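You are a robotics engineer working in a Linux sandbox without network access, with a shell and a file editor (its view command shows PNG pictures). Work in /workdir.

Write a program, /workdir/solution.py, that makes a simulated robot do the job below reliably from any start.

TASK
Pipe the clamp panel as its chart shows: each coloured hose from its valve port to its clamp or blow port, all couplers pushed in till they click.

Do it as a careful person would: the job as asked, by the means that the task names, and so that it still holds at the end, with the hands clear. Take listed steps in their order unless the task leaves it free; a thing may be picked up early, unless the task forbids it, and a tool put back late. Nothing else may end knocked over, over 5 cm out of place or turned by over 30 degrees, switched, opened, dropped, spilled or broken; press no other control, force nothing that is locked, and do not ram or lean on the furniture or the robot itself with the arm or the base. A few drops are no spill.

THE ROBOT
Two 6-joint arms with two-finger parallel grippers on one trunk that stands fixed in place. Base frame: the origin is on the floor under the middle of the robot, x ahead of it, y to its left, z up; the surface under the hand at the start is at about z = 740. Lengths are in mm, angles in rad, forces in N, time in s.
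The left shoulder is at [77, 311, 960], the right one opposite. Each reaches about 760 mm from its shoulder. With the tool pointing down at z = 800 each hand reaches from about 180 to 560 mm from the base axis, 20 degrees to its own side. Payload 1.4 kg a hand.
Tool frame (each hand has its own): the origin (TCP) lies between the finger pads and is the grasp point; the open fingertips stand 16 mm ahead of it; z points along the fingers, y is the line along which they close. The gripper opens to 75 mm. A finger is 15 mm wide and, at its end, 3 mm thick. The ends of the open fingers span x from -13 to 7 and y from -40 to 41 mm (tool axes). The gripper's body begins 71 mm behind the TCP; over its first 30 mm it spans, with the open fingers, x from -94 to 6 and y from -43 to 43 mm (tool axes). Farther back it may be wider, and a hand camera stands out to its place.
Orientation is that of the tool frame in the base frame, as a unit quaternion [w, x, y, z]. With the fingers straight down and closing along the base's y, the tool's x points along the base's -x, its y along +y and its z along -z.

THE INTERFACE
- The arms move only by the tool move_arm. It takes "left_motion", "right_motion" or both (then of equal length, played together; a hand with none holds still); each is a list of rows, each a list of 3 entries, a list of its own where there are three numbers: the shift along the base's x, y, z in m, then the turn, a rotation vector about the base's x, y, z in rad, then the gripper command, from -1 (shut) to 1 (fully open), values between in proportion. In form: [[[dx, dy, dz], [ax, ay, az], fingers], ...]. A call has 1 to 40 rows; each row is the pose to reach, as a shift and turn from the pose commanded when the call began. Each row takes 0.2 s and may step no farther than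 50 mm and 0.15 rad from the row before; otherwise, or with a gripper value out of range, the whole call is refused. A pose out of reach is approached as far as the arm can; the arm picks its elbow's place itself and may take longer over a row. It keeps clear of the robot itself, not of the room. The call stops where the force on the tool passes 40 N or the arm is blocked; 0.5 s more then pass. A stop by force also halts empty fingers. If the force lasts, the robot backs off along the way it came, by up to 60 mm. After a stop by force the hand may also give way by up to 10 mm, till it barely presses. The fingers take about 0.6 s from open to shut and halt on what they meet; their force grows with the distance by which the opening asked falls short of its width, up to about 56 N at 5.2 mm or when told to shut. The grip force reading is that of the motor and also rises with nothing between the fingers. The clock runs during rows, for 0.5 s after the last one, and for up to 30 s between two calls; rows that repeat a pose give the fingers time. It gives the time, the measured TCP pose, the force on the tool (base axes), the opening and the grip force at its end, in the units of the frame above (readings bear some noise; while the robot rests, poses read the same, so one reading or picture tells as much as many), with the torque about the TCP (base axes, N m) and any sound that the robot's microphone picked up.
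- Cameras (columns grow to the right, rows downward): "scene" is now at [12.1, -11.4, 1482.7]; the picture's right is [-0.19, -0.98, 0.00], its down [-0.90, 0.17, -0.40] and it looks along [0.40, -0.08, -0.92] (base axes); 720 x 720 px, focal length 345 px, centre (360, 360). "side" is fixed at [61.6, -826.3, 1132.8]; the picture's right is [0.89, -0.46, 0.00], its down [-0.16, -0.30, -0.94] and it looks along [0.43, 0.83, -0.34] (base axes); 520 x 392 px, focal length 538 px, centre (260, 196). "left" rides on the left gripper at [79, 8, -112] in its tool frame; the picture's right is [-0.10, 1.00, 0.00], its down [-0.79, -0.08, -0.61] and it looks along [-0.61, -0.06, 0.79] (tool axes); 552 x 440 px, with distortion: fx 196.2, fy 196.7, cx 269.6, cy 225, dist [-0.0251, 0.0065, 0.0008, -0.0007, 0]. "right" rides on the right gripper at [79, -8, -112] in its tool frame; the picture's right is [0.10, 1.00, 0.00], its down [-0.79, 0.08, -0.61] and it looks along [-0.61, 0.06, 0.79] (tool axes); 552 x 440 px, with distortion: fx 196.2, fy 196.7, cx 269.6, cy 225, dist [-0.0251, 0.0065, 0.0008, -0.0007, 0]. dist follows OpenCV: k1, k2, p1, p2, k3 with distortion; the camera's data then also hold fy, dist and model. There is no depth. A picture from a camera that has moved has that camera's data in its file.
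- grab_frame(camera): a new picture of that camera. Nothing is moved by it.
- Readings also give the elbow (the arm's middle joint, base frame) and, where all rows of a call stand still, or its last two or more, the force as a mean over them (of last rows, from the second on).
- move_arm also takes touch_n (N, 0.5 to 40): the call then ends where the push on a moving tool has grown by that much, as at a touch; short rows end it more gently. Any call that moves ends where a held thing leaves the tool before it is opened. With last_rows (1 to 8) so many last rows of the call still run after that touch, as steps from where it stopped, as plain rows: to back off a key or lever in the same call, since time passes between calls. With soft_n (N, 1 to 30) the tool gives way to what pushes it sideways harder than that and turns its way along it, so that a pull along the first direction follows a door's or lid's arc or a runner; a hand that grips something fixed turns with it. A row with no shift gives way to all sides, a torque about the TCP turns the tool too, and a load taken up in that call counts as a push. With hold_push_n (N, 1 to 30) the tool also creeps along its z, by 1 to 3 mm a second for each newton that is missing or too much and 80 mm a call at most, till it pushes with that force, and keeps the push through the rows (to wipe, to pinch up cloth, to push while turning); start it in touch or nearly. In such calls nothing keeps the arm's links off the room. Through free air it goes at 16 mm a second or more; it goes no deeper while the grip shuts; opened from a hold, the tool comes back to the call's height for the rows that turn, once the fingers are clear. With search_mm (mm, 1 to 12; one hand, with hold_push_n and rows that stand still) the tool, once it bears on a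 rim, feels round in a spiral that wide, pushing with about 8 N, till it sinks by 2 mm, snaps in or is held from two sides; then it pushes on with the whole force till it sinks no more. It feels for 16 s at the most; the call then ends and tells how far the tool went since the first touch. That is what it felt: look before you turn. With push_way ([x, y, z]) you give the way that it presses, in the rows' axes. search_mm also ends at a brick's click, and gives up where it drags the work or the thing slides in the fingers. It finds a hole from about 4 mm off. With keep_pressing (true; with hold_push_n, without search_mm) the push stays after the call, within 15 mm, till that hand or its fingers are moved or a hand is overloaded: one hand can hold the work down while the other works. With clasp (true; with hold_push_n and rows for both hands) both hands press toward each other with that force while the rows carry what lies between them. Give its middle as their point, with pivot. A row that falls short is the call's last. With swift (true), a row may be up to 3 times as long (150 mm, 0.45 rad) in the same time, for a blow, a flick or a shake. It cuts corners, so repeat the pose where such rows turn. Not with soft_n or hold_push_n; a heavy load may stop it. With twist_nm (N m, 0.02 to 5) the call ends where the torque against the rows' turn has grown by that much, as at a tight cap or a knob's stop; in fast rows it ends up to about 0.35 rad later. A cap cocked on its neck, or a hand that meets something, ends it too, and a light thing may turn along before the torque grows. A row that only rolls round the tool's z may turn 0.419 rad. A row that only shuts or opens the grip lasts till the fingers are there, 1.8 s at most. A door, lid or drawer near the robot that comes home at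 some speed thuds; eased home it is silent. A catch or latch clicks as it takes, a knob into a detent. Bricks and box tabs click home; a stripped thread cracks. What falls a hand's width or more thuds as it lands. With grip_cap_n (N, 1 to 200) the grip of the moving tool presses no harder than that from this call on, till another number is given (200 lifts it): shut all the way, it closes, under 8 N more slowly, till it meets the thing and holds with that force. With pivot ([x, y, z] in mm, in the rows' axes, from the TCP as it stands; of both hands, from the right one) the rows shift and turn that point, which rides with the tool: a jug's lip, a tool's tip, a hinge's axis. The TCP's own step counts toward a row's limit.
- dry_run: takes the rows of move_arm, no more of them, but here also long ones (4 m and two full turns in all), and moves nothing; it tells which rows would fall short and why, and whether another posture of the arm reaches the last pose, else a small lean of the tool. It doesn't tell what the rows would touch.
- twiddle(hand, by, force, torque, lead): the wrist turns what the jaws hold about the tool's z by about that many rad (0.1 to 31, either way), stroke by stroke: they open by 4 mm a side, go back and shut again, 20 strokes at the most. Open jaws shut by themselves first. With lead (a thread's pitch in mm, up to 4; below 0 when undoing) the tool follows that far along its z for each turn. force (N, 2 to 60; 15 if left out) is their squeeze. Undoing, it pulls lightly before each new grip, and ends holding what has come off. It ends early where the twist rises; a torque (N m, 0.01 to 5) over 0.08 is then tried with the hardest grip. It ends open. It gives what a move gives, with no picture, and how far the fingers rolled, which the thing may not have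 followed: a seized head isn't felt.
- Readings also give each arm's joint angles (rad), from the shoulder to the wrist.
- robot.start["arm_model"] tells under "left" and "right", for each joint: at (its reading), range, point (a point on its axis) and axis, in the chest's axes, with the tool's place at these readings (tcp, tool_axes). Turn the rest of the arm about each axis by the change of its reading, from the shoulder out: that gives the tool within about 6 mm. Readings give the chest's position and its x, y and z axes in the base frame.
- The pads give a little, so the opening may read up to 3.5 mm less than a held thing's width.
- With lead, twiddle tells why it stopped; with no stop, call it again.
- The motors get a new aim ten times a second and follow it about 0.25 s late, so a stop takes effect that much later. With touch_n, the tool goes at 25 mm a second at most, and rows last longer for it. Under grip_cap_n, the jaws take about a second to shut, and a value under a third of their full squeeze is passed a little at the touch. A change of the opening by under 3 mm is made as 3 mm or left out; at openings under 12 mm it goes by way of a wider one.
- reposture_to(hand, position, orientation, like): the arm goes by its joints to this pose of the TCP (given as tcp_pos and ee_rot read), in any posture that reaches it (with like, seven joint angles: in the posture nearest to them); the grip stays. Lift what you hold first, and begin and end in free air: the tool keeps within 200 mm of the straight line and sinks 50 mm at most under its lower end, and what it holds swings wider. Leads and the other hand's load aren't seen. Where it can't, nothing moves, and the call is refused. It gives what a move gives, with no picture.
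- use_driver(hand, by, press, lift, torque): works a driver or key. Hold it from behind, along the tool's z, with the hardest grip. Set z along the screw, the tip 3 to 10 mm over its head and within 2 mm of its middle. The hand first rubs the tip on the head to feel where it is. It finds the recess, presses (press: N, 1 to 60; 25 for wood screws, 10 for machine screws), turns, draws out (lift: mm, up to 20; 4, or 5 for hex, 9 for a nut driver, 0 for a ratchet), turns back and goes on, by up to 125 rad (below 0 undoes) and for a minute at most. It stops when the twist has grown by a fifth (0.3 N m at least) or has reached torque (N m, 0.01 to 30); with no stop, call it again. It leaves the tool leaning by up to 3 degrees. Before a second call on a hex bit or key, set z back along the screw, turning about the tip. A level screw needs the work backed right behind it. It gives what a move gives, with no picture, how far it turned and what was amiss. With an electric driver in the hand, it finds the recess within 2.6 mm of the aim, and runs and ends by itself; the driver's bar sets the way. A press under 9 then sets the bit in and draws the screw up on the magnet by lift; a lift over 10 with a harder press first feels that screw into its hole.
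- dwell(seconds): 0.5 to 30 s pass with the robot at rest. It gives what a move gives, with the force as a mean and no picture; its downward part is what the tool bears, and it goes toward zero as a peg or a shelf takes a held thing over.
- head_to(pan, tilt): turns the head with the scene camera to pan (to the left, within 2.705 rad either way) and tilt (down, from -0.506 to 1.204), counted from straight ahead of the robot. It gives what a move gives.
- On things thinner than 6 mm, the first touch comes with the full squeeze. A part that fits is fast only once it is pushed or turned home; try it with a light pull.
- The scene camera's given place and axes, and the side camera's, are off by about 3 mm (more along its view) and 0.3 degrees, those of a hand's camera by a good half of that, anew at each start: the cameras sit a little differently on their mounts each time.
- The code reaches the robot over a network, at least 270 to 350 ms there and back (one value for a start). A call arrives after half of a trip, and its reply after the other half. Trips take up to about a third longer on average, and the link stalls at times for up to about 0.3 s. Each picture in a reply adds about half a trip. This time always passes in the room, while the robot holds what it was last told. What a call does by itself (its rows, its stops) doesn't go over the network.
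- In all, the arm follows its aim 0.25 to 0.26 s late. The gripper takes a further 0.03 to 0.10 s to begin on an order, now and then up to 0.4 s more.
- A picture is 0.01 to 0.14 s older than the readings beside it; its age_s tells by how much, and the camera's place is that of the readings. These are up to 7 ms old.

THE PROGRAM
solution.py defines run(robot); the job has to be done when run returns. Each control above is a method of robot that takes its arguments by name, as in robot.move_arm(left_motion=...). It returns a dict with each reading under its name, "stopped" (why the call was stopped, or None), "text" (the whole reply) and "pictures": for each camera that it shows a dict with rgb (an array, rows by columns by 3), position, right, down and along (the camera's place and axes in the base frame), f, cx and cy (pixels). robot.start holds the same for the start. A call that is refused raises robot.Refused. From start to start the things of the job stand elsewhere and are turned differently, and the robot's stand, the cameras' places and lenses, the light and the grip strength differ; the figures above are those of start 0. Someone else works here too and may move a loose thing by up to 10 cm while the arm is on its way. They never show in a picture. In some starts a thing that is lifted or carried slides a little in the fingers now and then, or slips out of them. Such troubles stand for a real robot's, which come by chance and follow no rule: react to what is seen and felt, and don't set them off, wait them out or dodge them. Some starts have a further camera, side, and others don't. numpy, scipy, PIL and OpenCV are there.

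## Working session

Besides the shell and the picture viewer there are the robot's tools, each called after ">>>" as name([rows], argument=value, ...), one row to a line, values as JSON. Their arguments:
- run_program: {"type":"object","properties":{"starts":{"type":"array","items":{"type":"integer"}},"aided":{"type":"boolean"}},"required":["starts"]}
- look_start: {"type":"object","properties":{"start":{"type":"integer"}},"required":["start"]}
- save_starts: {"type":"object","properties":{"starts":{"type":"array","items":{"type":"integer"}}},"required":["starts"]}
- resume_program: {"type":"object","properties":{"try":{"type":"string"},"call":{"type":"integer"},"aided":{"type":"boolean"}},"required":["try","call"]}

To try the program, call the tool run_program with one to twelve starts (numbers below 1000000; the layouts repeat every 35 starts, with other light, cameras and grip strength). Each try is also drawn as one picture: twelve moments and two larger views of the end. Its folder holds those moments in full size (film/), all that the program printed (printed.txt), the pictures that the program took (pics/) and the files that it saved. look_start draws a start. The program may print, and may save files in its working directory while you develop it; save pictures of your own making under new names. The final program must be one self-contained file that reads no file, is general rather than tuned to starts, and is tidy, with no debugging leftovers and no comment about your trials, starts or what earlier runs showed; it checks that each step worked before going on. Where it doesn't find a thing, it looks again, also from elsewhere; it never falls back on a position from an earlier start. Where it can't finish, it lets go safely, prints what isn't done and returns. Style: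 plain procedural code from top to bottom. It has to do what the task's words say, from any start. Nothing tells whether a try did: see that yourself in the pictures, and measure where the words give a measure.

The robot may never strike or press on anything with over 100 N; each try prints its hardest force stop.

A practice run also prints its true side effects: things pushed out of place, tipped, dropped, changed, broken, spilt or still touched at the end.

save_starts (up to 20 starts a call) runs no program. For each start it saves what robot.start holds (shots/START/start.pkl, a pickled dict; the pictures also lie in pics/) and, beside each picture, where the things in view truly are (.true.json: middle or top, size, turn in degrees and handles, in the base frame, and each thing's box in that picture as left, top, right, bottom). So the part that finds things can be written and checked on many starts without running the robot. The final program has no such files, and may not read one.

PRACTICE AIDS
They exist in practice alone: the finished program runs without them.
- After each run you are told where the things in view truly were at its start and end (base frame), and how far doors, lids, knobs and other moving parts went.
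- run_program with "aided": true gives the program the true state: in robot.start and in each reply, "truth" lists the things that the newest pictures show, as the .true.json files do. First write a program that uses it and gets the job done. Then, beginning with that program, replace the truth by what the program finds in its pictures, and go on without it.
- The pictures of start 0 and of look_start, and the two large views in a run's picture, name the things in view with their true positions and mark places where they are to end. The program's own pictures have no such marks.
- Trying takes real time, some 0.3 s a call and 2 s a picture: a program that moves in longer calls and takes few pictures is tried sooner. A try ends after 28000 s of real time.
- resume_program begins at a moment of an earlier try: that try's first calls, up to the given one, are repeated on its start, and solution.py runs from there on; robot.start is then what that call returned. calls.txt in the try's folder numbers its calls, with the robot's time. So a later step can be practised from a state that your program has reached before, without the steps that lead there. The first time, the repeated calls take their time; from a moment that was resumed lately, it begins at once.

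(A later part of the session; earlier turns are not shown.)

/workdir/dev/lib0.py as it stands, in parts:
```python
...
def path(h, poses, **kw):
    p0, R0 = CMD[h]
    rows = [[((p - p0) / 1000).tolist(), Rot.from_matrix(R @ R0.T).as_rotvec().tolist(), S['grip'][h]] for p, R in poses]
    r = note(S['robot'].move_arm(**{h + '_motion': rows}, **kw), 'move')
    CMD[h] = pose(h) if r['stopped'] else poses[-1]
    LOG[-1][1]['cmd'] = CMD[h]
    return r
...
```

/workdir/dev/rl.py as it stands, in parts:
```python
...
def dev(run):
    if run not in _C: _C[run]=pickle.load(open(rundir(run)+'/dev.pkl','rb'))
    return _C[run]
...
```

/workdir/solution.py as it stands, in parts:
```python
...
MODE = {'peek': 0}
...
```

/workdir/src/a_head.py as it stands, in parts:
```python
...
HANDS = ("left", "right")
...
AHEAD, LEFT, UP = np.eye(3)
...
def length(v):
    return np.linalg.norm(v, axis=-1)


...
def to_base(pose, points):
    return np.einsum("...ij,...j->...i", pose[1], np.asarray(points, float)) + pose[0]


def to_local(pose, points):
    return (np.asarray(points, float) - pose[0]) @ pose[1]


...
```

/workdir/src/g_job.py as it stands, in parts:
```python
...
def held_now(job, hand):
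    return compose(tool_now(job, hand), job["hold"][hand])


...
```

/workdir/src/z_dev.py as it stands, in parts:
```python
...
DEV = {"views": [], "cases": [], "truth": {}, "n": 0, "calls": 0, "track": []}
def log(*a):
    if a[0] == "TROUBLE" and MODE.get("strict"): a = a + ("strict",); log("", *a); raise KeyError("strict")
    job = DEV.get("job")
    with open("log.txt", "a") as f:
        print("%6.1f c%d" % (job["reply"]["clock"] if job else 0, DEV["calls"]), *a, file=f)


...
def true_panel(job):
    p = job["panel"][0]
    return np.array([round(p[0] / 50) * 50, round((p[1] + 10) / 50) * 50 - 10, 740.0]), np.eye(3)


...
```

```bash
cd /workdir; cat src/z_dev.py dev/build.py dev/ed.py dev/res.py; ls dev; ls | head -50
```

```text
# ================================================================ development only
import pickle, time, traceback
np.set_printoptions(precision=1, suppress=True, linewidth=200)
DEV = {"views": [], "cases": [], "truth": {}, "n": 0, "calls": 0, "track": []}


def log(*a):
    if a[0] == "TROUBLE" and MODE.get("strict"): a = a + ("strict",); log("", *a); raise KeyError("strict")
    job = DEV.get("job")
    with open("log.txt", "a") as f:
        print("%6.1f c%d" % (job["reply"]["clock"] if job else 0, DEV["calls"]), *a, file=f)


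class Spy:
    def __init__(self, robot):
        self.robot = robot; self.start = robot.start; self.Refused = robot.Refused

    def __getattr__(self, name):
        def call(**kw):
            r = getattr(self.robot, name)(**kw)
            DEV["calls"] += 1
            if r.get("truth") is not None:
                DEV["now"] = r["truth"]
            if r.get("heard") or r.get("stopped"):
                log("   !", r.get("heard"), r.get("stopped"))
            if name == "move_arm":
                extra = [l for l in r["text"].split("\n") if not l.startswith(("left_", "right_", "chest", "head", "clock", "heard", "stopped", "stops so far")) and "joints allow" not in l]
                if extra: log("   text", extra)
            return r
        return call


def true_panel(job):
    p = job["panel"][0]
    return np.array([round(p[0] / 50) * 50, round((p[1] + 10) / 50) * 50 - 10, 740.0]), np.eye(3)


def true_ends(job, colour, things=None):
    things = things or DEV.get("now") or []
    hose = [t for t in things if t["name"] == colour + " air hose"]
    out = []
    for t in things:
        if t["name"] == colour + " coupler" and hose:
            c = np.array(t["centre"]); corners = np.array(hose[0]["corners"])
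            a = unit(corners[length(corners - c).argmin()] - c)
            tilt = np.radians(t["tilt"])
            a = np.r_[unit(a[:2] + 1e-6) * np.sin(tilt), abs(np.cos(tilt)) * (1 if a[2] >= 0 else -1)]
            y = unit(np.cross(UP + 1e-3 * AHEAD, a))
            out.append(compose(job["panel"], compose(inverse(true_panel(job)), (c - 20 * a, np.c_[np.cross(y, a), y, a]))))
    return out


_look = look
def look(job, camera):
    DEV["job"] = job
    view = _look(job, camera)
    DEV["n"] += 1
    view.update(n=DEV["n"], camera=camera, truth=DEV.get("now"), call=DEV["calls"])
    DEV["views"].append({k: v for k, v in view.items() if k not in ("rgb", "hidden")})
    if camera in HANDS:
        d = view.get("dbg"); s = step_between(view["expected"], view["pose"])
        log("   look", DEV["n"], camera, view["sure"], d and "%d/%d" % (d[2].sum(), d[3]), s[:3], np.degrees(s[3:]).round(1))
    return view


def peek(job):
    if MODE.get("peek"):
        log("peek", look(job, "side")["n"] if "side" in job["robot"].start["pictures"] else 0, look(job, "scene")["n"], *truly(job))


def truly(job):
    c = DEV.get("colour")
    return [(to_local(job["panel"], e[0]).round(), (e[1][:, 2] * 10).round()) for e in true_ends(job, c)] if c else []


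def note_push(job, hand, port, force, reached):
    me = held_now(job, hand)
    t = min([t for t in DEV.get("now") or [] if "coupler" in t["name"]], key=lambda t: length(t["centre"] - me[0]), default=None)
    tr = t and (to_base(job["panel"], to_local(true_panel(job), t["centre"])) - port - 20 * UP, t["tilt"])
    log("   push", force, "reached %.1f" % reached, (me[0] - port)[:2], "true", tr, "F", job["reply"][hand + "_force"])


_drive = drive
def drive(job, routes, pace=1.0):
    before = {h: joints_now(job, h) for h in routes}
    _drive(job, routes, pace)
    for h in routes:
        DEV["track"].append((h, before[h], solve_joints(h, job["aim"][h]), joints_now(job, h)))


def traced(f):
    def g(job, *a, **k):
        log(f.__name__, *[x for x in a if isinstance(x, str)])
        DEV.setdefault("states", {}).setdefault(DEV["calls"], pickle.dumps({k: v for k, v in job.items() if k not in ("robot", "reply")}))
        t = time.process_time(); r = f(job, *a, **k)
        return r
    return g


def nearest_true(job, colour, guess, views):
    ends = [e for v in views for e in true_ends(job, colour, v["truth"])]
    if not ends: return None
    e = min(ends[::-1], key=lambda e: length(e[0] - guess[0]))
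    w = np.cross(guess[1][:, 2], e[1][:, 2])
    return e[0], turn(unit(w) * np.arctan2(length(w), guess[1][:, 2] @ e[1][:, 2])) @ guess[1]


def case(job, kind, colour, views, guess, hand=None, got=None, scores=0, told=""):
    true = nearest_true(job, colour, got or guess, views)
    DEV["cases"].append(dict(kind=kind, colour=colour, views=[v["n"] for v in views], guess=guess, true=true, hand=hand, got=got, scores=scores,
                             tool=hand and tool_now(job, hand), ends={c: list(e) for c, e in job["ends"].items()}, plugged=dict(job["plugged"])))
    if got:
        at = UP * (0 if kind == "held" else 28)
        d = lambda a, b: "%s%s" % (to_local(a, to_base(b, at)) - at, np.degrees(b[1][:, 2] @ a[1])[:2].round().astype(int))
        log("   case", kind, [v["n"] for v in views], (np.array(scores) * 100).astype(int), *[int(t) for t in told], "moved", d(guess, got), "ERR", true and d(got, true))


_pipe_hose = pipe_hose
def pipe_hose(job, colour, *a):
    DEV.setdefault("states", {})[DEV["calls"]] = pickle.dumps({k: v for k, v in job.items() if k not in ("robot", "reply")})
    DEV["colour"] = colour
    log("STEP", colour, job["plugged"][colour], *truly(job))
    if MODE.get("until") == (colour, job["plugged"][colour]):
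        peek(job); raise KeyError("until")
    _pipe_hose(job, colour, *a)

for _n in "take pick_up hold_up hand_over let_go bring_first_end bring_second_end swing_out plug push_home lay_down".split():
    globals()[_n] = traced(globals()[_n])

_run = run
def run(robot):
    try:
        _run(Spy(robot))
    except Exception:
        log(traceback.format_exc()); print(traceback.format_exc()[-200:])
    job = DEV.pop("job")
    DEV["state"] = {k: v for k, v in job.items() if k not in ("robot", "reply")}
    pickle.dump(DEV, open("dev.pkl", "wb"))
    print("plugged", job["plugged"], "clock", job["reply"]["clock"])
#!/usr/bin/env python3
"""build.py [final | key=value ...]"""
import sys,glob
def source(final=False,mode=None):
    s=''
    for f in sorted(glob.glob('/workdir/src/[a-y]_*.py')): s+=open(f).read()
    if final: return ''.join(l for l in s.splitlines(True) if not l.rstrip().endswith('# DEV'))
    return s+'\nMODE = %r\n'%(mode or {})+open('/workdir/src/z_dev.py').read()
if __name__=='__main__':
    a=sys.argv[1:]
    s=source(True) if a==['final'] else source(False,{k:eval(v) for k,v in (x.split('=') for x in a)})
    compile(s,'solution.py','exec'); open('/workdir/solution.py','w').write(s); print(len(s.splitlines()),'lines')
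def sub(f,*pairs):
    p='/workdir/src/'+f.removesuffix('.py')+'.py'; s=open(p).read()
    for a,b in zip(pairs[::2],pairs[1::2]):
        assert s.count(a)==1,(f,s.count(a),a[:80]); s=s.replace(a,b)
    open(p,'w').write(s)
def func(f,name,new):
    import re
    p='/workdir/src/'+f.removesuffix('.py')+'.py'; s=open(p).read()
    m=re.search(r'^def %s\(.*?(?=^\S|\Z)'%name,s[s.index('def %s('%name):].replace('\n','\n',1),re.S|re.M)
    i=s.index('def %s('%name); j=re.search(r'\n(?=[^\s])',s[i:]); j=i+j.end() if j else len(s)
    open(p,'w').write(s[:i]+(new.strip('\n')+'\n\n\n' if new.strip() else '')+s[j:])
#!/usr/bin/env python3
"""res.py RUN CALL [k=v..] : build a solution that resumes with the state that RUN had at that STEP"""
import sys,pickle
from build import source
from mv import rundir
st=pickle.load(open(rundir(sys.argv[1])+'/dev.pkl','rb'))['states'][int(sys.argv[2])]
s=source(False,{k:eval(v) for k,v in (x.split('=') for x in sys.argv[3:])})
s+='''
def get_ready(job): pass
def new_job(robot):
    job=pickle.loads(%r); job.update(robot=robot,reply=robot.start); DEV["job"]=job
    job["reply"]=robot.dwell(seconds=0.5); DEV["calls"]+=%s
    return job
'''%(st,sys.argv[2])
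open('/workdir/solution.py','w').write(s)
ba.pkl
ba.py
ba2.pkl
build.py
c1.py
c2.py
camlib.py
ds.py
e1.py
e2.py
e3.py
e4.py
e5.py
e6.py
e7.py
e8.py
e9.py
ed.py
exp.py
f1.py
f2.py
f3.py
f4.py
f5.py
f6.py
f7.py
idk.py
lg
lib0.py
lq
lr
ls_
lt
mont.py
mont2.py
mv.py
pan1.py
pan2.py
panels.pkl
pk.py
rect.py
reg.pkl
res.py
rl.py
t_arch.py
t_arm.py
t_arm2.py
t_el.py
t_h.py
t_h2.py
t_h3.py
t_h4.py
t_h5.py
t_hd.py
t_ho.py
t_ho2.py
t_ho3.py
t_lay.py
t_lo.py
t_ov.py
t_pk.py
t_reg.py
t_shape.py
t_sw.py
t_v.py
t_x.py
t_x2.py
tr.py
x1.py
x_roll.py
x_set.py
x_sw.py
dev
pics
runs
shots
solution.py
src
start0
view
```

```bash
cd /workdir/dev; cat lg lq ls_ lt lr mv.py ds.py t_h5.py t_h4.py t_v.py; ls ../runs | tail -20; df -h /workdir | tail -1; nproc; free -g
```

```text
#!/bin/bash
# lg RUN[.START] [tail]
d=$(cd /workdir/dev; python3 -c "from mv import rundir; print(rundir('$1'))")
grep -v "stops so far\|look .*True\|^  *File\|^    \|viewpoint\|case survey" $d/log.txt | sed 's/array//g' | cut -c1-220 | tail -${2:-100}
#!/bin/bash
/workdir/dev/lg $1 3000 | grep -v "look \|push (1,\|push (8\|snap\|let_go\|push_home\| route\|bring_\| take \|pick_up" | sed 's/, dtype=float32//g; s/\.\([],]\)/\1/g; s/  */ /g; s/[(),]//g; s/\[ /[/g; s/^ *[0-9.]* //' | cut -c1-170 | tail -${2:-300}
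#!/bin/bash
/workdir/dev/lg $1 3000 | grep "TROUBLE\|first \[\|STEP\|grip\|text\|Error\|lay_down\|swing" | cut -c1-130
#!/bin/bash
# lt RUN [before]: context before each distinct trouble
/workdir/dev/lq $1 5000 | grep -v "! None\|station\|az0\|seated" | sed 's/the readings are.*//; s/; the commanded.*//; s/stopped in row/row/' | awk -v B=${2:-6} '{a[NR]=$0} /TROUBLE/{m=$0; sub(/^c[0-9]* /,"",m); if(m!=last){s=NR-B; if(s<=p)s=p+1; for(i=s;i<=NR;i++)print a[i]; print "--"; p=NR} last=m}' | cut -c1-140
#!/bin/bash
# lr RUN from to
/workdir/dev/lg $1 9000 | grep -v "look \|station\|az0\|let_go\|push_home" | sed 's/, dtype=float32//g; s/\.\([],]\)/\1/g; s/  */ /g; s/[(),]//g; s/\[ /[/g; s/^ *[0-9.]* //; s/the readings are.*//; s/; the commanded.*//; s/stopped in row/row/' | awk -v A=$2 -v B=$3 '{n=substr($1,2)+0; if(n>=A&&n<=B) print}' | cut -c1-${4:-140}
#!/usr/bin/env python3
"""mv.py run ids cols scale [x0 y0 x1 y1]"""
import sys,glob,pickle,cv2,numpy as np
def rundir(n):
    n=str(n); r,_,s=n.partition('.')
    return sorted(glob.glob('/workdir/runs/%03d_start%s'%(int(r),s or '*')))[0]
def shot(run,i): return pickle.load(open(glob.glob(rundir(run)+'/s%03d_*.pkl'%i)[0],'rb'))
def tile(ims,cols):
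    h=max(i.shape[0] for i in ims); w=max(i.shape[1] for i in ims)
    ims=[np.pad(i,((0,h-i.shape[0]),(0,w-i.shape[1]),(0,0))) for i in ims]
    while len(ims)%cols: ims.append(ims[0]*0)
    return np.vstack([np.hstack(ims[i:i+cols]) for i in range(0,len(ims),cols)])
def ids(s):
    o=[]
    for p in s.split(','):
        if '-' in p: a,b=p.split('-'); o+=list(range(int(a),int(b)+1))
        else: o.append(int(p))
    return o
if __name__=='__main__':
    a=sys.argv; ims=[]
    for i in ids(a[2]):
        d=shot(a[1],i); im=d['pic']['rgb']
        if len(a)>5: x0,y0,x1,y1=map(int,a[5:9]); im=im[y0:y1,x0:x1]
        elif im.shape[0]==720: im=im[140:580,84:636]
        im=cv2.resize(im,None,fx=float(a[4]),fy=float(a[4]),interpolation=cv2.INTER_CUBIC if float(a[4])>=1 else cv2.INTER_AREA)
        cv2.putText(im,'%d %s'%(i,d['cam']),(4,16),0,0.55,(255,255,0),1,cv2.LINE_AA); ims.append(im)
    cv2.imwrite('/workdir/view/a.png',tile(ims,int(a[3]))[:,:,::-1])
from rl import *
import rl
RUNS=['29','30.30','30.8','30.6','30.31','31.65','31.43','31.41','32']
def cases(kind,colour=None,runs=None):
    return [(r,c) for r in runs or RUNS for c in dev(r)['cases'] if c['kind']==kind and (colour is None or c['colour']==colour) and c['true'] is not None]
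def crop(v,p,half=45,size=200,gamma=.75,marks=()):
    c=project(v,p); s=v['matrix'][0,0]/max(to_local(v['pose'],p)[2],20)*half
    M=np.array([[size/2/s,0,size/2-c[0]*size/2/s],[0,size/2/s,size/2-c[1]*size/2/s]])
    im=cv2.warpAffine((255*(v['rgb']/255)**gamma).astype(np.uint8),M,(size,size),flags=cv2.INTER_CUBIC)
    for P,col in marks:
        for q in project(v,np.atleast_2d(P)): cv2.circle(im,tuple(int(x) for x in np.clip(M@np.r_[q,1],-999,999)),1,col,-1)
    return im
if __name__=='__main__':
    kind=sys.argv[1]; ims=[]
    L=cases(kind,sys.argv[2] if sys.argv[2]!='all' else None); n=int(sys.argv[3])
    for r,c in L[::max(1,len(L)//n)][:n]:
        for k in c['views']:
            v=getview(r,k); im=crop(v,to_base(c['true'],20*UP),marks=[(c['true'][0],(255,0,255))])
            cv2.putText(im,'%s %d %s'%(r,k,v['camera'][0]),(2,12),0,.4,(255,255,0),1); ims.append(im)
    show(ims,int(sys.argv[4]))
def outline(v,g):
    a=unit(g[3:]); s=unit(np.cross(a,v['pose'][0]-g[:3])); f=np.cross(s,a); P=[]
    for z,r in ((0,0),(3,3.7),(9,3.7),(13.5,7.8),(18.6,7.8),(28,7.8),(38,7.8),(46,4),(56,3)):
        P+=[g[:3]+(z-MIDDLE)*a+k*r*s for k in(-1,1)]
    P+=[g[:3]+(z-MIDDLE)*a+7.8*f for z in(13.5,18.6)]
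    return np.array(P)
from ds import *
R=['30.30','30.8','30.6','30.31','31.65','31.43','31.41','32','35.41','35.65','48','49']+['50.%d'%k for k in (1,8,30,31,13,22)]
rows={0:[],1:[]}
for r in R:
    prev=None
    for c in dev(r)['cases']:
        if c['kind']=='held' and prev is not None and prev['kind']!='held' and c['true'] is not None:
            g,t=c['guess'],c['true']; h=compose(inverse(c['tool']),g)
            slant=np.degrees(np.arctan2(-h[1][2,2],-h[1][0,2]))
            d=to_local(g,to_base(t,25*UP))-25*UP
            rows[c['plugged'][c['colour']]].append('%s/%s s%.0f p%+.0f x%+.1f z%+.1f'%(r,c['colour'][:3],slant,np.degrees(t[1][:,2]@g[1])[0],d[0],d[2]))
        prev=c
for k in rows: print(k,'; '.join(rows[k]))
from ds import *
A=[]
for r,c in cases('held',runs=sys.argv[1:]):
    job=dict(dev(r)['state']); vs=[getview(r,n) for n in c['views']]; held=c['guess']
    axes = np.kron(np.eye(2), held[1]); out=[]
    def fit(v,pitch=.25):
        spread = axes @ np.diag([4.5, 2.5, 4.5, pitch, 0.03, 0.03]) ** 2 @ axes.T
        root=np.linalg.cholesky(spread); wh=np.linalg.inv(root); e=as_guess(held)
        G=e+RANDOM.normal(size=(2500,6))@root.T
        f,m=best_fits(v,G,lambda t,_: close_scores(v,t)-0.005*length((t-e)@wh.T)**2,5)
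        return np.degrees((c['true'][1][:,2]-f[0,3:])@held[1][:,0])
    T=[tinted(v,c['colour'],to_base(held,SLEEVE*UP)) for v in vs]
    out=[fit(T[0]),fit(T[1])]
    for k in (3,5,7):
        v=dict(T[1]); v['parts']=v['parts'].copy(); v['parts'][...,3]=cv2.erode(T[1]['parts'][...,3].copy(),cv2.getStructuringElement(cv2.MORPH_ELLIPSE,(k,k)))
        out.append(fit(v))
    A.append(out); print(r,c['colour'],c['views'],'prior %.0f'%np.degrees(c['true'][1][:,2]@c['guess'][1])[0],np.array(out))
print(np.mean(A,0),np.sqrt(np.mean(np.square(A),0)))
from ds import *
run=sys.argv[1]; D=dev(run); ims=[]
for c in D['cases']:
    if c['views'][0] in ids(sys.argv[2]):
        for n in c['views']:
            v=getview(run,n); P=to_base(c['true'],18*UP)
            im=crop(v,P,45,330,0.6); ims.append(im)
            print(n,v['camera'],to_local(c['got'],v['pose'][0]).round())
show(ims,4)
036_start41
037_start41
038_start41
039_start41
040_start41
041_start41
042_start41
043_start41
044_start41
045_start41
046_start41
047_start41
048_start41
049_start41
050_start1
050_start13
050_start22
050_start30
050_start31
050_start8
/dev/vda        252G  2.7G   79G   4% /
2
               total        used        free      shared  buff/cache   available
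Mem:               3           0           3           0           0           3
Swap:              0           0           0
```

```bash
cd /workdir/dev; ./lg 050.22 | grep -v "look " | head -230
```

```text
 962.3 c410    found black (([ -37., -243.,   11.]), ([57., 79.], dtype=float32))
 967.2 c411    found red (([  -1., -368.,    8.]), ([106., 140.], dtype=float32))
 967.2 c411 take right black
 971.2 c413    case free [113] [46] moved [ 0.6  0.8 -0. ][-2 -3] ERR [-0.  -0.4 -0.5][0 0]
 975.8 c415    case free [113, 114] [45 42] moved [ 0.6 -0.5 -0.6][-1  1] ERR [-0.6  0.1  0.2][ 1 -1]
 984.3 c419    grip 14.4 57.9 [-0.8 -0.2 32.8] [15.7  0.  31.4] [ 0.3  0.5 -0.8]
 984.3 c419 bring_second_end right black
 984.3 c419 second 90.0 [0.]
 996.2 c422 plug right black
1000.8 c425    case held [115, 116] [42 24] 1 1 moved [-5.8  0.1  0.1][18  0] ERR [ 0.   2.  -0.8][ 1 -4]
1007.4 c429    case held [117, 118] [46 29] 1 1 moved [0.  0.7 0.4][ 1 -1] ERR [ 1.2  0.1 -0.4][-2  0]
1010.7 c430 push_home right
1012.4 c431    push (1, 0) reached 2.1 [-0.4 -0.3] true (([ 0.,  0., -3.]), 1) F [0.3, -0.9, 1.2]
1014.7 c432    push (8, 0) reached 6.6 [ 1.3 -2.3] true (([ 0.,  0., -8.]), 1) F [-1.3, 1.8, 8.7]
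1016.8 c433    push (14, 0) reached 10.3 [-0.  -2.6] true (([  0.,   0., -12.]), 1) F [0.5, 2.0, 15.1]
1016.8 c434    ! snap None
1018.7 c434    push (18, 0) reached 11.5 [-0.5 -3.1] true (([  0.,   0., -14.]), 1) F [-1.4, 0.3, 21.9]
1027.3 c437 let_go right
1037.6 c440 STEP red 0 (([ 266., -232.,    8.]), ([-9., -4.,  0.])) (([ -19., -377.,    8.]), ([9., 5., 0.]))
1037.6 c440 pick_up red
1037.6 c441    found red (([  -4., -365.,    9.]), ([111.], dtype=float32))
1042.1 c443    found red (([  -1., -367.,    5.]), ([110., 137.], dtype=float32))
1045.3 c445    found red (([  -2., -368.,    8.]), ([106., 139., 133.], dtype=float32))
1049.7 c447    found red (([ 249., -240.,    6.]), ([ 93., 112., 103., 136.], dtype=float32)) (([  -2., -367.,    6.]), ([109., 139., 134.,   0.], dtype=float32))
1055.1 c448 take right red
1058.3 c450    case free [123] [47] moved [-0.2 -0.   0.5][0 1] ERR [-0.  -0.9 -2.3][ 0 -1]
1062.1 c452    case free [123, 124] [43 57] moved [-0.4 -0.3 -1.1][0 0] ERR [ 0.2 -0.6 -1.2][ 0 -1]
1070.7 c456    grip 14.4 57.9 [-1.5  0.7 32.9] [22.5  0.  23.1] [-0.  0. -1.]
1077.0 c457 hold_up right red
1086.4 c463    hanging red (([119.,  56., -96.]), ([ 53., 141., 130.], dtype=float32))
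1086.4 c463    case hang [125, 126, 127] 0 moved [114.7  53.4  36.1][-12  -8] ERR [ 0.1 -0.5  0.8][-2  1]
1086.4 c463 hand_over right red
1086.4 c463 take left red
1094.9 c465    case free [128] [54] moved [-0.1 -1.1 -1. ][0 0] ERR [0.2 0.7 1.8][-2  1]
1101.8 c467    case free [128, 129] [54 60] moved [ 0.5 -0.   0.9][-1 -1] ERR [-0.2  0.7  1. ][-1  1]
1110.5 c471    grip 14.6 57.8 [ 0.4 -1.  33.3] [23.4  0.  21.6] [ 0.7 -0.7 -0.1]
1110.5 c471    az0 -82.39886828526652
1114.2 c472    station [58.] [-1. -1.  1.] [-1. -1. -2.]
1116.3 c473    station [58.] [-1. -1. -2.] [-1.  0.  2.]
1119.0 c474    station [58.] [-1.  1. -2.] [1. 0. 2.]
1121.2 c475    station [58.] [-2.  0. -3.] [4. 2. 2.]
1125.7 c476    station [58.] [-2.  1. -5.] [ 3. -0.  2.]
1125.7 c476 let_go right
1130.3 c478 hold_up left red
1137.5 c484    hanging red (([  30., -100.,  -76.]), ([ 77., 130., 126.], dtype=float32)) (([51., -0., 18.]), ([  5., 137.,   0.], dtype=float32))
1137.5 c484    case hang [130, 131, 132] 0 moved [  31.  -102.7   55.6][ 15 -15] ERR [-1.2 -0.5  2. ][-6 -3]
1137.5 c484 bring_first_end left red
1144.3 c485 first [-102.  -177.3  115. ] 0.0 1.09
1158.3 c488 plug left red
1163.3 c491    case held [133, 134] [51  0] 1 0 moved [-0.1 -0.2  2. ][0 0] ERR [0.6 0.5 0.1][0 0]
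1170.8 c494    case held [135, 136] [51 24] 1 1 moved [ 0.6 -0.   0.1][1 0] ERR [ 0.   0.6 -0. ][-1  1]
1177.7 c499    case held [137, 138] [49 25] 1 1 moved [-0.2  0.3 -0.5][1 0] ERR [1.  0.3 0.5][-2  1]
1182.7 c501 push_home left
1184.4 c502    push (1, 0) reached 2.7 [-0.6  1.3] true (([ 0.,  1., -2.]), 2) F [2.9, 0.8, 0.7]
1186.5 c503    push (8, 0) reached 8.3 [0.2 3. ] true (([ 0.,  0., -8.]), 1) F [1.1, -0.3, 7.5]
1186.5 c504    ! snap None
1188.7 c504    push (14, 0) reached 12.4 [-0.1  3.8] true (([  0.,   0., -13.]), 1) F [1.6, -1.2, 13.3]
1197.9 c507 let_go left
1207.4 c510 STEP red 1 (([70., 90., 35.]), ([ 0.,  0., 10.])) (([-62., 176.,   1.]), ([-2., -5.,  9.]))
1207.4 c510 swing_out left red
1211.4 c513    arch [342.9 107.5 846. ] [163. 156. -27.] [95, 95] 93.0 [47.]
1211.4 c513    true [[347.0, 107.0, 836.0]]
1220.8 c517    grip hose 5.0 16.9 (([70., 90., 35.]), ([ 0.,  0., 10.])) (([-84., 166.,  -0.]), ([ 1., -3., 10.]))
1247.6 c525    arch [361.5 136.7 841.6] [140. 141. -23.] [91, 99] 95.0 [49.]
1247.6 c525    true [[358.0, 133.0, 834.0]]
1256.0 c529    grip hose 5.0 17.7 (([70., 90., 35.]), ([ 0., -0., 10.])) (([-72., 207.,   0.]), ([ 3., -2.,  9.]))
1280.7 c537    arch [367.6 144.4 841.3] [133. 136. -21.] [90, 99] 95.0 [50.]
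1280.7 c537    true [[363.0, 141.0, 834.0]]
1285.0 c539    found red (([-62., 213.,  21.]), ([89.], dtype=float32))
1289.7 c541    found red (([-58., 215.,  13.]), ([88., 95.], dtype=float32))
1294.7 c542 take left red
1299.8 c544    case free [149] [61] moved [-0.5 -1.2  2.4][2 0] ERR [0.  1.1 1.2][ 0 -3]
1304.2 c546    case free [149, 150] [58 61] moved [0.2 0.7 1. ][ 0 -3] ERR [-0.2  0.4  0.2][ 0 -1]
1312.9 c550    grip 15.1 57.7 [-0.1  0.6 33. ] [18.9  0.  28.2] [ 0.4 -0.9 -0.3]
1312.9 c550 bring_second_end left red
1312.9 c550 second -90.0 [0.]
1321.6 c553 plug left red
1325.6 c556    case held [151, 152] [51 20] 1 1 moved [0.5 0.6 1.4][1 0] ERR [-0.3 -0.   0.2][-1  0]
1330.7 c560    case held [153, 154] [49 20] 1 1 moved [-1.3 -0.2  0.2][1 0] ERR [ 0.5 -1.1 -0.3][-2  1]
1334.1 c561 push_home left
1335.8 c562    push (1, 0) reached 3.4 [-0.4  0.3] true (([ 0.,  0., -3.]), 2) F [-2.8, 1.7, 4.8]
1337.9 c563    push (8, 0) reached 7.4 [-0.3  2.2] true (([ 0.,  1., -8.]), 2) F [1.5, 0.7, 8.8]
1340.0 c564    push (14, 0) reached 10.5 [-2.2  3.1] true (([  0.,   1., -12.]), 2) F [-0.9, -0.1, 13.8]
1340.0 c565    ! snap None
1341.8 c565    push (18, 0) reached 12.0 [-3.6  4.4] true (([  0.,   0., -14.]), 2) F [-0.1, -0.4, 19.2]
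1350.0 c568 let_go left
1376.7 c578    seated red [18.  9. 20.] [-0.6  0.8  1.3]
1376.7 c578    seated red [26. 20. 23.] [-0.4 -0.3 -1. ]
1376.7 c578    seated blue [13. -6. 13.] [-0.1 -0.  -0.2]
1376.7 c578    seated blue [ 8. 10. 12.] [ 0.1 -0.2 -0.2]
1376.7 c578    seated yellow [38. 28. 39.] [ 0.5  0.1 -1.2]
1376.7 c578    seated yellow [31. 32. 36.] [-0.3  1.8 -1.3]
1376.7 c578    seated green [ 5. 15.  5.] [ 0.2  0.9 -1. ]
1376.7 c578    seated green [ 9. 20. 20.] [-0.1  0.7 -1. ]
1376.7 c578    seated black [ 1. 38. 12.] [-0.2 -0.  -0.7]
1376.7 c578    seated black [ 4. 31. 15.] [-0.5 -0.4 -0.3]
```

```bash
cd /workdir/dev; for s in 1 8 30 31 13; do echo "=== $s"; ./lq 050.$s 5000 | grep "TROUBLE\|STEP\|plug \| grip " | cut -c1-110 | awk '{printf "%s | ", $0} END{print ""}' | sed 's/\[[^|]*|/|/g'; done
```

```text
=== 1
c25 STEP blue 0 | c37 grip 14.5 51.9 | c52 grip 15.0 51.8 | c69 plug right blue | c97 STEP yellow 0 | c109 grip 14.5 52.3 | c120 plug right yellow | c148 STEP yellow 1 | c164 grip 14.8 51.3 | c167 plug left yellow | c190 STEP blue 1 | c206 grip 14.8 52.1 | c209 plug left blue | c227 STEP green 0 | c241 grip 14.5 52.4 | c256 grip 14.8 51.8 | c273 plug right green | c300 STEP green 1 | c307 grip hose 4.6 20.3 | c328 grip 14.8 52.3 | c331 plug right green | c371 STEP black 0 | c383 grip 14.5 51.7 | c398 grip 14.5 52.5 | c415 plug right black | c456 TROUBLE stopped in row 7 right hand: the force on the tool passed its limit at 42 N the readings are from | c458 STEP black 0 | c468 plug right black | c491 TROUBLE stopped in row 8 right hand: the force on the tool passed its limit at 48 N the readings are from | c500 STEP black 0 | c512 grip 14.8 51.9 | c523 plug right black | c574 TROUBLE stopped in row 9 right hand: the force on the tool passed its limit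 at 43 N the readings are from | c583 STEP black 0 | c597 grip 15.0 52.0 | c608 plug right black | c627 STEP black 1 | c635 grip hose 5.2 22.4 | c657 TROUBLE stopped in row 6 right hand: the force on the tool passed its limit at 52 N the readings are from | c662 STEP black 1 | c678 grip 15.0 52.5 | c681 plug right black | c699 STEP red 0 | c711 grip 14.5 51.8 | c726 grip 15.0 51.5 | c743 plug left red | c768 STEP red 1 | c775 grip hose 4.6 20.0 | c796 grip 14.7 51.5 | c799 plug left red | c825 STEP blue 1 | c832 TROUBLE the blue hose isn't in sight at its port | c835 STEP blue 1 | c842 TROUBLE the blue hose isn't in sight at its port | c845 STEP blue 1 | c852 TROUBLE the blue hose isn't in sight at its port | c855 STEP blue 1 | c862 TROUBLE the blue hose isn't in sight at its port | c865 STEP blue 1 | c872 TROUBLE the blue hose isn't in sight at its port | c875 STEP blue 1 | c882 TROUBLE the blue hose isn't in sight at its port | c885 STEP blue 1 | c892 TROUBLE the blue hose isn't in sight at its port | c895 STEP blue 1 | c902 TROUBLE the blue hose isn't in sight at its port | 
=== 8
c25 STEP blue 0 | c37 grip 14.4 51.2 | c52 grip 14.4 51.3 | c69 plug right blue | c106 TROUBLE stopped in row 3 right hand: the force on the tool passed its limit at 47 N the readings are from | c108 STEP blue 0 | c109 TROUBLE stopped in row 4 right hand: the force on the tool passed its limit at 40 N the readings are from | c117 STEP blue 0 | c131 grip 15.2 50.9 | c146 grip 14.8 51.1 | c167 grip 14.8 50.9 | c184 plug right blue | c202 STEP yellow 0 | c214 grip 14.4 50.5 | c225 plug right yellow | c247 STEP yellow 1 | c256 TROUBLE a pose was out of reach | c259 STEP yellow 1 | c275 grip 14.4 51.4 | c278 plug left yellow | c298 STEP blue 1 | c314 grip 14.8 50.9 | c317 plug left blue | c337 STEP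 green 0 | c349 grip 14.4 51.1 | c364 grip 15.2 51.2 | c381 plug right green | c409 STEP green 1 | c416 grip hose 4.4 10.1 | c437 grip 15.2 50.6 | c440 plug right green | c459 STEP black 0 | c471 grip 14.8 50.4 | c486 grip 14.8 50.9 | c503 plug right black | c525 STEP black 1 | c532 grip hose 4.8 14.0 | c555 grip 14.4 51.2 | c558 plug right black | c576 STEP red 0 | c588 grip 14.4 51.4 | c603 grip 15.2 51.3 | c620 plug left red | c639 STEP red 1 | c642 TROUBLE the left hand can't get at the red hose | c645 STEP red 1 | c648 TROUBLE the left hand can't get at the red hose | c651 STEP red 1 | c654 TROUBLE the left hand can't get at the red hose | c657 STEP red 1 | c660 TROUBLE the left hand can't get at the red hose | c663 STEP red 1 | c666 TROUBLE the left hand can't get at the red hose | c669 STEP red 1 | c672 TROUBLE the left hand can't get at the red hose | c675 STEP red 1 | c678 TROUBLE the left hand can't get at the red hose | c681 STEP red 1 | c684 TROUBLE the left hand can't get at the red hose | 
=== 30
c25 STEP blue 0 | c37 grip 14.4 49.7 | c52 grip 14.4 50.3 | c69 plug right blue | c89 STEP yellow 0 | c101 grip 14.4 49.3 | c112 plug right yellow | c128 STEP yellow 1 | c144 grip 14.8 50.1 | c147 plug left yellow | c171 STEP blue 1 | c187 grip 14.8 50.4 | c190 plug left blue | c211 STEP green 0 | c223 grip 14.4 49.6 | c238 grip 14.8 49.8 | c255 plug right green | c271 STEP green 1 | c278 grip hose 4.9 12.9 | c299 grip 15.2 49.7 | c302 plug right green | c325 STEP black 0 | c337 grip 14.4 50.2 | c352 grip 14.4 50.1 | c369 plug right black | c388 STEP black 1 | c395 grip hose 5.3 13.5 | c416 grip 14.8 50.0 | c419 plug right black | c430 TROUBLE stopped in row 5 right hand: the force on the tool passed its limit at 46 N the readings are from | c432 STEP black 1 | c435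 plug right black | c454 STEP red 0 | c466 grip 14.4 50.0 | c481 grip 14.8 50.0 | c498 plug left red | c515 STEP red 1 | c522 grip hose 5.3 18.1 | c543 grip 14.8 50.0 | c546 plug left red | c572 STEP blue 1 | c579 grip hose 5.3 13.8 | c591 TROUBLE stopped in row 3 left hand: the held thing left the tool; the commanded pose is now the measured  | c594 STEP blue 1 | c597 TROUBLE the left hand can't get at the blue hose | c600 STEP blue 1 | c603 TROUBLE the left hand can't get at the blue hose | c606 STEP blue 1 | c609 TROUBLE the left hand can't get at the blue hose | c612 STEP blue 1 | c617 TROUBLE the left hand can't get at the blue hose | c620 STEP blue 1 | c625 TROUBLE the left hand can't get at the blue hose | c628 STEP blue 1 | c631 TROUBLE the left hand can't get at the blue hose | c634 STEP blue 1 | c637 TROUBLE the left hand can't get at the blue hose | 
=== 31
c25 STEP blue 0 | c37 grip 14.4 59.0 | c38 TROUBLE stopped in row 5 left hand: the held thing left the tool; the commanded pose is now the measured o | c43 STEP blue 0 | c55 grip 14.4 59.2 | c70 grip 14.8 59.1 | c87 plug right blue | c103 STEP yellow 0 | c115 grip 14.4 58.8 | c126 plug right yellow | c145 STEP yellow 1 | c161 grip 15.2 59.2 | c164 plug left yellow | c190 STEP blue 1 | c206 grip 14.8 59.0 | c209 plug left blue | c230 STEP green 0 | c244 grip 14.4 59.0 | c259 grip 14.8 58.5 | c276 plug right green | c297 STEP green 1 | c304 grip hose 5.5 19.6 | c325 grip 14.8 59.0 | c328 plug right green | c344 STEP black 0 | c356 grip 14.4 59.0 | c371 grip 13.3 58.7 | c373 TROUBLE the right hand has missed the black coupler | c375 STEP black 0 | c388 grip 14.4 59.1 | c405 plug right black | c422 STEP black 1 | c429 grip hose 5.5 17.8 | c441 grip hose 5.5 17.1 | c456 TROUBLE the black coupler isn't where it was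 seen | c459 STEP black 1 | c466 grip hose 5.1 13.3 | c487 grip 14.8 59.4 | c490 plug right black | c508 TROUBLE stopped in row 4 right hand: the force on the tool passed its limit at 46 N the readings are from | c510 STEP black 1 | c513 plug right black | c620 TROUBLE stopped in row 9 right hand: the force on the tool passed its limit at 49 N the readings are from | c629 STEP black 1 | c639 TROUBLE the black coupler isn't where it was seen | c642 STEP black 1 | c652 TROUBLE the black coupler isn't where it was seen | c655 STEP black 1 | c669 TROUBLE the black coupler isn't where it was seen | c672 STEP black 1 | c688 grip 14.8 58.9 | c691 plug right black | c828 TROUBLE stopped in row 7 right hand: the force on the tool passed its limit at 42 N the readings are from | 
=== 13
c25 STEP blue 0 | c37 grip 14.5 53.0 | c52 grip 15.1 52.9 | c69 plug right blue | c92 STEP yellow 0 | c104 grip 14.8 53.2 | c115 plug right yellow | c133 STEP yellow 1 | c149 grip 14.5 53.2 | c152 plug left yellow | c172 STEP blue 1 | c188 grip 15.1 53.1 | c191 plug left blue | c218 STEP green 0 | c230 grip 14.5 53.3 | c245 grip 14.5 52.8 | c262 plug right green | c280 STEP green 1 | c287 grip hose 5.2 19.3 | c308 grip 14.8 53.5 | c311 plug right green | c330 STEP black 0 | c342 grip 14.5 53.0 | c357 grip 14.8 53.6 | c374 plug right black | c390 STEP black 1 | c397 grip hose 4.9 15.4 | c418 grip 14.8 53.1 | c421 plug right black | c440 STEP red 0 | c452 grip 14.5 52.7 | c467 grip 14.8 53.2 | c484 plug left red | c504 STEP red 1 | c511 grip hose 4.9 14.3 | c532 grip 14.8 52.8 | c535 plug left red | c563 STEP green 1 | c570 grip hose 4.9 14.3 | c575 TROUBLE stopped in row 4 right hand: the force on the tool passed its limit at 63 N the readings are from | c578 STEP green 1 | c588 grip hose 4.6 14.9 |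 c589 TROUBLE a pose was out of reach | c592 STEP green 1 | c595 TROUBLE the right hand can't get at the green hose | c598 STEP green 1 | c601 TROUBLE the right hand can't get at the green hose | c604 STEP green 1 | c609 TROUBLE the right hand can't get at the green hose | c612 STEP green 1 | c615 TROUBLE the right hand can't get at the green hose | c618 STEP green 1 | c621 TROUBLE the right hand can't get at the green hose | c624 STEP green 1 | c627 TROUBLE the right hand can't get at the green hose | 
```

```bash
cd /workdir/dev; python3 t_h5.py; cat rl.py
```

```text
0 30.30/yel s35 p+0 x+0.9 z+0.3; 30.8/yel s35 p-0 x-0.9 z+0.9; 30.6/yel s35 p+0 x+0.9 z+2.2; 30.6/gre s30 p+0 x-1.2 z-2.4; 30.6/bla s30 p+2 x-1.4 z-0.4; 30.31/yel s35 p-1 x+1.7 z+0.6; 30.31/gre s30 p-0 x-3.6 z-3.6; 30.31/bla s30 p-0 x-2.2 z-2.9; 31.65/blu s30 p-1 x+2.1 z-1.5; 31.65/yel s35 p+0 x+0.7 z+1.9; 31.65/gre s30 p+1 x-3.0 z-3.5; 31.65/bla s30 p-1 x-2.5 z-1.9; 31.43/blu s30 p-3 x-1.4 z-2.7; 31.43/yel s35 p+0 x-0.7 z+2.0; 31.43/gre s30 p-1 x-0.7 z-0.5; 31.43/bla s30 p+2 x-2.6 z+0.2; 31.41/blu s30 p-0 x+0.7 z-0.2; 31.41/yel s35 p-0 x+0.6 z+0.7; 31.41/gre s30 p+0 x-1.7 z-1.0; 31.41/bla s30 p-0 x-1.7 z-2.0; 31.41/red s30 p+1 x-1.6 z-2.3; 32/red s30 p+2 x-4.5 z-3.6; 35.41/blu s30 p+1 x+1.9 z+0.0; 35.41/yel s35 p-1 x-0.1 z-1.1; 35.41/gre s30 p+0 x+0.6 z-0.6; 35.41/bla s30 p-2 x+0.9 z+0.9; 35.65/blu s30 p-0 x+1.0 z-0.4; 35.65/yel s35 p-0 x-0.1 z+1.3; 35.65/gre s30 p+1 x-2.9 z-0.3; 35.65/bla s30 p+0 x-2.0 z+1.3; 35.65/red s30 p+1 x-2.1 z-0.0; 48/bla s30 p-2 x+1.5 z+0.4; 48/red s30 p+1 x-1.4 z-1.0; 49/red s30 p+1 x-1.2 z-0.2; 50.1/blu s30 p+0 x+1.4 z+1.2; 50.1/yel s35 p+0 x+0.4 z+1.0; 50.1/gre s30 p-0 x-3.5 z+1.7; 50.1/bla s30 p-0 x-0.1 z+0.5; 50.1/bla s13 p-16 x-2.5 z+0.8; 50.1/bla s30 p+0 x-0.7 z+0.1; 50.1/bla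 s30 p+0 x+0.6 z+0.3; 50.1/red s30 p+0 x-0.3 z-1.1; 50.8/blu s30 p-1 x+4.5 z+1.6; 50.8/blu s40 p+1 x+0.8 z+1.5; 50.8/yel s35 p-1 x-1.8 z+1.2; 50.8/gre s30 p+1 x+3.5 z+4.4; 50.8/bla s30 p-0 x+2.2 z+2.5; 50.8/red s30 p+0 x-1.8 z+0.3; 50.30/blu s30 p+1 x+1.6 z+0.1; 50.30/yel s35 p-0 x-0.3 z+2.3; 50.30/gre s30 p-0 x+0.5 z+1.2; 50.30/bla s30 p+0 x-1.8 z-1.6; 50.30/red s30 p+1 x+0.4 z+1.2; 50.31/blu s30 p-1 x+0.7 z+0.9; 50.31/yel s35 p+0 x+0.0 z+0.1; 50.31/gre s30 p-1 x-0.3 z-0.2; 50.31/bla s30 p-0 x+0.2 z+0.7; 50.13/blu s30 p+0 x+2.2 z+1.2; 50.13/yel s35 p-0 x+2.0 z+1.9; 50.13/gre s30 p-0 x-0.4 z-0.0; 50.13/bla s30 p+0 x-0.9 z+0.2; 50.13/red s30 p+2 x-0.7 z+2.5; 50.22/blu s30 p-0 x+1.2 z+0.6; 50.22/yel s35 p+0 x+0.0 z+0.6; 50.22/gre s30 p-1 x-1.0 z+0.7; 50.22/bla s30 p-1 x-2.6 z-0.0; 50.22/red s30 p-0 x+0.3 z+2.1
1 30.8/yel s45 p+8 x-0.8 z-3.9; 30.6/yel s45 p-2 x+1.6 z-1.2; 30.6/gre s45 p+2 x+0.0 z+0.6; 30.6/bla s45 p-1 x+0.1 z-1.3; 30.31/yel s45 p+0 x+1.8 z+0.9; 30.31/gre s45 p-2 x+1.8 z-0.9; 30.31/bla s45 p-0 x-0.6 z+0.9; 31.65/yel s45 p+8 x+2.9 z-0.2; 31.65/blu s45 p+3 x+1.0 z-0.3; 31.65/gre s45 p-1 x-0.3 z-0.7; 31.43/yel s45 p+10 x-11.3 z-10.3; 31.43/blu s45 p+4 x+3.2 z-2.2; 31.43/gre s45 p-0 x+1.4 z-0.4; 31.41/yel s45 p+7 x+2.0 z-2.9; 31.41/blu s45 p+3 x+1.3 z-0.2; 31.41/gre s45 p-1 x+1.1 z-1.1; 31.41/bla s55 p-0 x-2.6 z-1.3; 31.41/red s45 p+2 x+0.4 z-1.7; 32/bla s45 p-2 x+0.7 z+0.9; 32/red s45 p-0 x+2.3 z+1.5; 35.41/yel s45 p+7 x-0.1 z-4.5; 35.41/blu s45 p-0 x-1.5 z-0.0; 35.41/gre s45 p-1 x-0.8 z-0.2; 35.65/yel s45 p+6 x-1.2 z-2.1; 35.65/blu s45 p+0 x+0.5 z+0.3; 35.65/gre s45 p-1 x+0.2 z+2.0; 35.65/bla s45 p-3 x+1.6 z+5.0; 35.65/red s45 p+1 x+3.6 z+0.4; 48/gre s45 p+11 x+3.5 z+0.9; 48/bla s45 p+1 x-0.8 z+3.0; 48/red s45 p-0 x+2.0 z+0.5; 49/bla s45 p-1 x+1.2 z-0.4; 49/red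 s45 p+14 x+3.5 z-3.9; 50.1/yel s45 p+10 x-0.3 z-4.8; 50.1/blu s45 p+1 x+2.0 z+0.3; 50.1/gre s45 p+1 x-3.8 z+1.8; 50.1/bla s45 p-1 x-1.1 z+0.1; 50.1/red s45 p+24 x+3.2 z-2.6; 50.8/yel s45 p+5 x-4.8 z-6.7; 50.8/blu s45 p+1 x+0.7 z-0.4; 50.8/gre s45 p+3 x+0.8 z-0.5; 50.8/bla s45 p+1 x-0.8 z+0.2; 50.30/yel s45 p+9 x-2.4 z-2.6; 50.30/blu s45 p+1 x-2.5 z+0.2; 50.30/gre s45 p-1 x-0.8 z+0.3; 50.30/bla s45 p-2 x-1.2 z+1.2; 50.30/red s45 p+0 x-3.3 z+1.5; 50.31/yel s45 p+4 x+1.3 z-2.3; 50.31/blu s45 p-0 x+0.9 z-0.6; 50.31/gre s45 p+0 x-2.2 z+0.4; 50.31/bla s45 p+10 x+4.0 z+3.2; 50.31/bla s45 p+10 x+4.9 z+0.2; 50.13/yel s45 p+10 x+0.5 z-5.7; 50.13/blu s45 p-0 x-0.8 z-0.9; 50.13/gre s45 p+0 x-0.4 z+0.3; 50.13/bla s45 p-0 x+0.9 z+1.0; 50.13/red s45 p+19 x+4.3 z-4.1; 50.22/yel s45 p+10 x+1.6 z-2.6; 50.22/blu s45 p-0 x-0.3 z+0.8; 50.22/gre s45 p+1 x+1.1 z-0.6; 50.22/bla s45 p+19 x+2.1 z-2.1; 50.22/red s45 p+0 x+0.2 z+1.6
import sys,time,glob,pickle,json,os
from build import source
from mv import tile,rundir,ids
exec(compile(source(False,{}).split('\nMODE =')[0],'src','exec'))
np.set_printoptions(precision=1,suppress=True,linewidth=220)
def log(*a): print(*a)
def peek(job): pass
_C={}
def dev(run):
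    if run not in _C: _C[run]=pickle.load(open(rundir(run)+'/dev.pkl','rb'))
    return _C[run]
def getview(run,n):
    m=dev(run)['views'][n-1]; f=sorted([g for g in glob.glob(rundir(run)+'/pics/*.png') if '/000_' not in g],key=lambda g:int(os.path.basename(g).split('_')[0]))[n-1-len(dev(run)['views'])][:-4]; assert f.endswith(m['camera'])
    pic=json.load(open(f+'.json')); pic['rgb']=cv2.imread(f+'.png')[:,:,::-1]
    v=make_view(pic); v.update(m); return v
def show(ims,cols): cv2.imwrite('/workdir/view/a.png',tile([np.clip(i,0,255).astype(np.uint8) for i in ims],cols)[:,:,::-1])
if __name__=='__main__':
    a=sys.argv; ims=[]
    for n in ids(a[2]):
        v=getview(a[1],n); im=(255*(v['rgb']/255)**.75).astype(np.uint8)
        if im.shape[0]==720: im=cv2.resize(im[215:465,203:517],(552,440),interpolation=cv2.INTER_CUBIC)
        z=float(a[4]) if len(a)>4 else 1; im=cv2.resize(im,None,fx=z,fy=z,interpolation=cv2.INTER_AREA if z<1 else cv2.INTER_CUBIC)
        cv2.putText(im,'%d %s'%(n,v['camera']),(4,16),0,0.55,(255,255,0),1,cv2.LINE_AA); ims.append(im)
    show(ims,int(a[3]))
def case(*a): pass
```

```bash
cd /workdir/dev; python3 - <<'E'
p='/workdir/src/z_dev.py'; s=open(p).read()
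s=s.replace('''_drive = drive
''','''def inhand(job, tag=""):
    for h in HANDS:
        if job["hold"][h] is not None and DEV.get("colour"):
            me = held_now(job, h)
            t = min([t for t in DEV.get("now") or [] if t["name"] == DEV["colour"] + " coupler"], key=lambda t: length(t["centre"] - me[0]), default=None)
            if t:
                c = to_base(job["panel"], to_local(true_panel(job), t["centre"]))
                log("   inhand", tag, h, to_local(job["panel"], me[0]).round(), "tilt me %.0f true %s turn %s" % (np.degrees(np.arccos(me[1][2, 2])), t["tilt"], t.get("turn")), "centre", to_local(me, c) - 20 * UP, "gap", job["reply"][h + "_finger_gap"], "F", job["reply"][h + "_force"])


_send = send
def send(job, tracks):
    n = MODE.get("inhand")
    if not n or all(job["hold"][h] is None for h in tracks):
        return _send(job, tracks)
    count = len(next(iter(tracks.values())))
    for k in range(0, count, n):
        _send(job, {h: t[k:k + n] for h, t in tracks.items()})
        inhand(job)


_drive = drive
''',1)
s=s.replace('''    if MODE.get("until") == (colour''','''    inhand(job, "at step")
    if MODE.get("until") == (colour''',1)
s=s.replace('''        log(f.__name__, *[x for x in a if isinstance(x, str)])
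''','''        log(f.__name__, *[x for x in a if isinstance(x, str)])
        if MODE.get("stop") == f.__name__: raise KeyError("stop")
''',1)
open(p,'w').write(s)
E
./lq 050.22 5000 | grep "STEP\| grip " | cut -c1-150; python3 - <<'E'
import sys; sys.path.insert(0,'/workdir/dev')
from rl import *
D=dev('50.22'); print(sorted(D['states']))
for t in D['views'][114]['truth']:
    if 'black' in t['name']: print(t)
E
```

```text
c25 STEP blue 0 [189 156 8] [-10 1 0] [-129 193 8] [10 -1 0]
c37 grip 14.4 58.0 [-1.6 0.7 32.3] [19.5 0. 27.8] [-0. -0. -1]
c52 grip 14.9 57.8 [0.5 0.4 32.2] [23.4 0. 21.6] [-0.2 1. -0.1]
c88 STEP yellow 0 [176 -222 8] [-10 0 0] [-145 -231 8] [10 1 0]
c100 grip 14.4 58.3 [-0.7 -0.6 32.6] [19.5 0. 27.8] [0. -0. -1]
c133 STEP yellow 1 [-25 188 1] [3 -7 7] [70 0 34] [0 0 10]
c149 grip 14.6 58.6 [0.3 1. 32.5] [18.9 0. 28.2] [0.3 -0.6 -0.7]
c173 STEP blue 1 [70 45 34] [0 0 10] [71 222 1] [2 -2 10]
c189 grip 14.9 57.7 [0.3 0.9 32.7] [18.9 0. 28.2] [0.2 -1. -0.2]
c212 STEP green 0 [224 324 8] [-10 -0 0] [-95 302 8] [10 1 0]
c224 grip 14.4 58.2 [-0.2 0.2 30.8] [19.5 0. 27.8] [-0. 0. -1]
c239 grip 14.9 58.1 [-0. 0.3 31.5] [23.4 0. 21.6] [0.3 1. -0. ]
c280 STEP green 1 [70 -45 34] [0 0 10] [-37 -158 0] [-3 4 9]
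c287 grip hose 5.3 17.5 [70 -45 34] [0 0 10] [-44 -159 0] [-2 4 9]
c308 grip 14.9 57.3 [0.1 1.2 31.8] [18.9 0. 28.2] [0.3 0.9 -0.3]
c328 STEP black 0 [147 244 8] [-10 -0 0] [-173 232 8] [10 0 0]
c340 grip 14.6 57.8 [-0.1 -0. 32.6] [19.5 0. 27.8] [-0. 0. -1]
c355 grip 14.9 58.0 [-2.2 0.6 31.3] [23.4 0. 21.6] [0.3 0.9 -0. ]
c391 STEP black 1 [70 -90 34] [0 -0 10] [-41 -157 0] [-3 3 9]
c398 grip hose 4.8 15.7 [70 -90 34] [0 -0 10] [-41 -158 0] [-3 3 9]
c419 grip 14.4 57.9 [-0.8 -0.2 32.8] [15.7 0. 31.4] [0.3 0.5 -0.8]
c440 STEP red 0 [266 -232 8] [-9 -4 0] [-19 -377 8] [9 5 0]
c456 grip 14.4 57.9 [-1.5 0.7 32.9] [22.5 0. 23.1] [-0. 0. -1]
c471 grip 14.6 57.8 [0.4 -1. 33.3] [23.4 0. 21.6] [0.7 -0.7 -0.1]
c510 STEP red 1 [70 90 35] [0 0 10] [-62 176 1] [-2 -5 9]
c517 grip hose 5.0 16.9 [70 90 35] [0 0 10] [-84 166 -0] [1 -3 10]
c529 grip hose 5.0 17.7 [70 90 35] [0 -0 10] [-72 207 0] [3 -2 9]
c550 grip 15.1 57.7 [-0.1 0.6 33. ] [18.9 0. 28.2] [0.4 -0.9 -0.3]
[25, 29, 38, 44, 57, 59, 65, 69, 79, 85, 88, 92, 101, 107, 111, 124, 130, 133, 141, 149, 152, 163, 170, 173, 181, 189, 192, 202, 209, 212, 216, 225, 231, 244, 246, 252, 256, 270, 277, 280, 300, 308, 311, 318, 325, 328, 332, 341, 347, 360, 362, 368, 372, 382, 388, 391, 411, 419, 422, 430, 437, 440, 448, 457, 463, 476, 478, 484, 488, 501, 507, 510, 542, 550, 553, 561, 568]
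{'name': 'black air hose', 'centre': [351.0, -97.0, 867.0], 'corners': [[292.0, -91.0, 884.0], [282.0, -114.0, 842.0], [415.0, -108.0, 857.0], [420.0, -97.0, 840.0]], 'top_z': 890.0}
{'name': 'black coupler', 'centre': [420.0, -100.0, 794.0], 'size': [15.0, 15.0, 40.0], 'yaw': -63.0, 'tilt': 2, 'foot_top_z': [774.0, 815.0]}
{'name': 'black coupler', 'centre': [280.0, -122.0, 819.0], 'size': [15.0, 15.0, 40.0], 'yaw': 68.0, 'tilt': 20, 'foot_top_z': [797.0, 841.0]}
{'name': 'black knurled nut', 'centre': [290.0, -455.0, 748.0], 'size': [28.0, 28.0, 17.0], 'yaw': -90.0, 'tilt': 0, 'foot_top_z': [740.0, 757.0]}
```

```bash
cd /workdir/dev; python3 res.py 050.22 419 inhand=3 'stop="plug"' && echo ok
```

```text
ok
```

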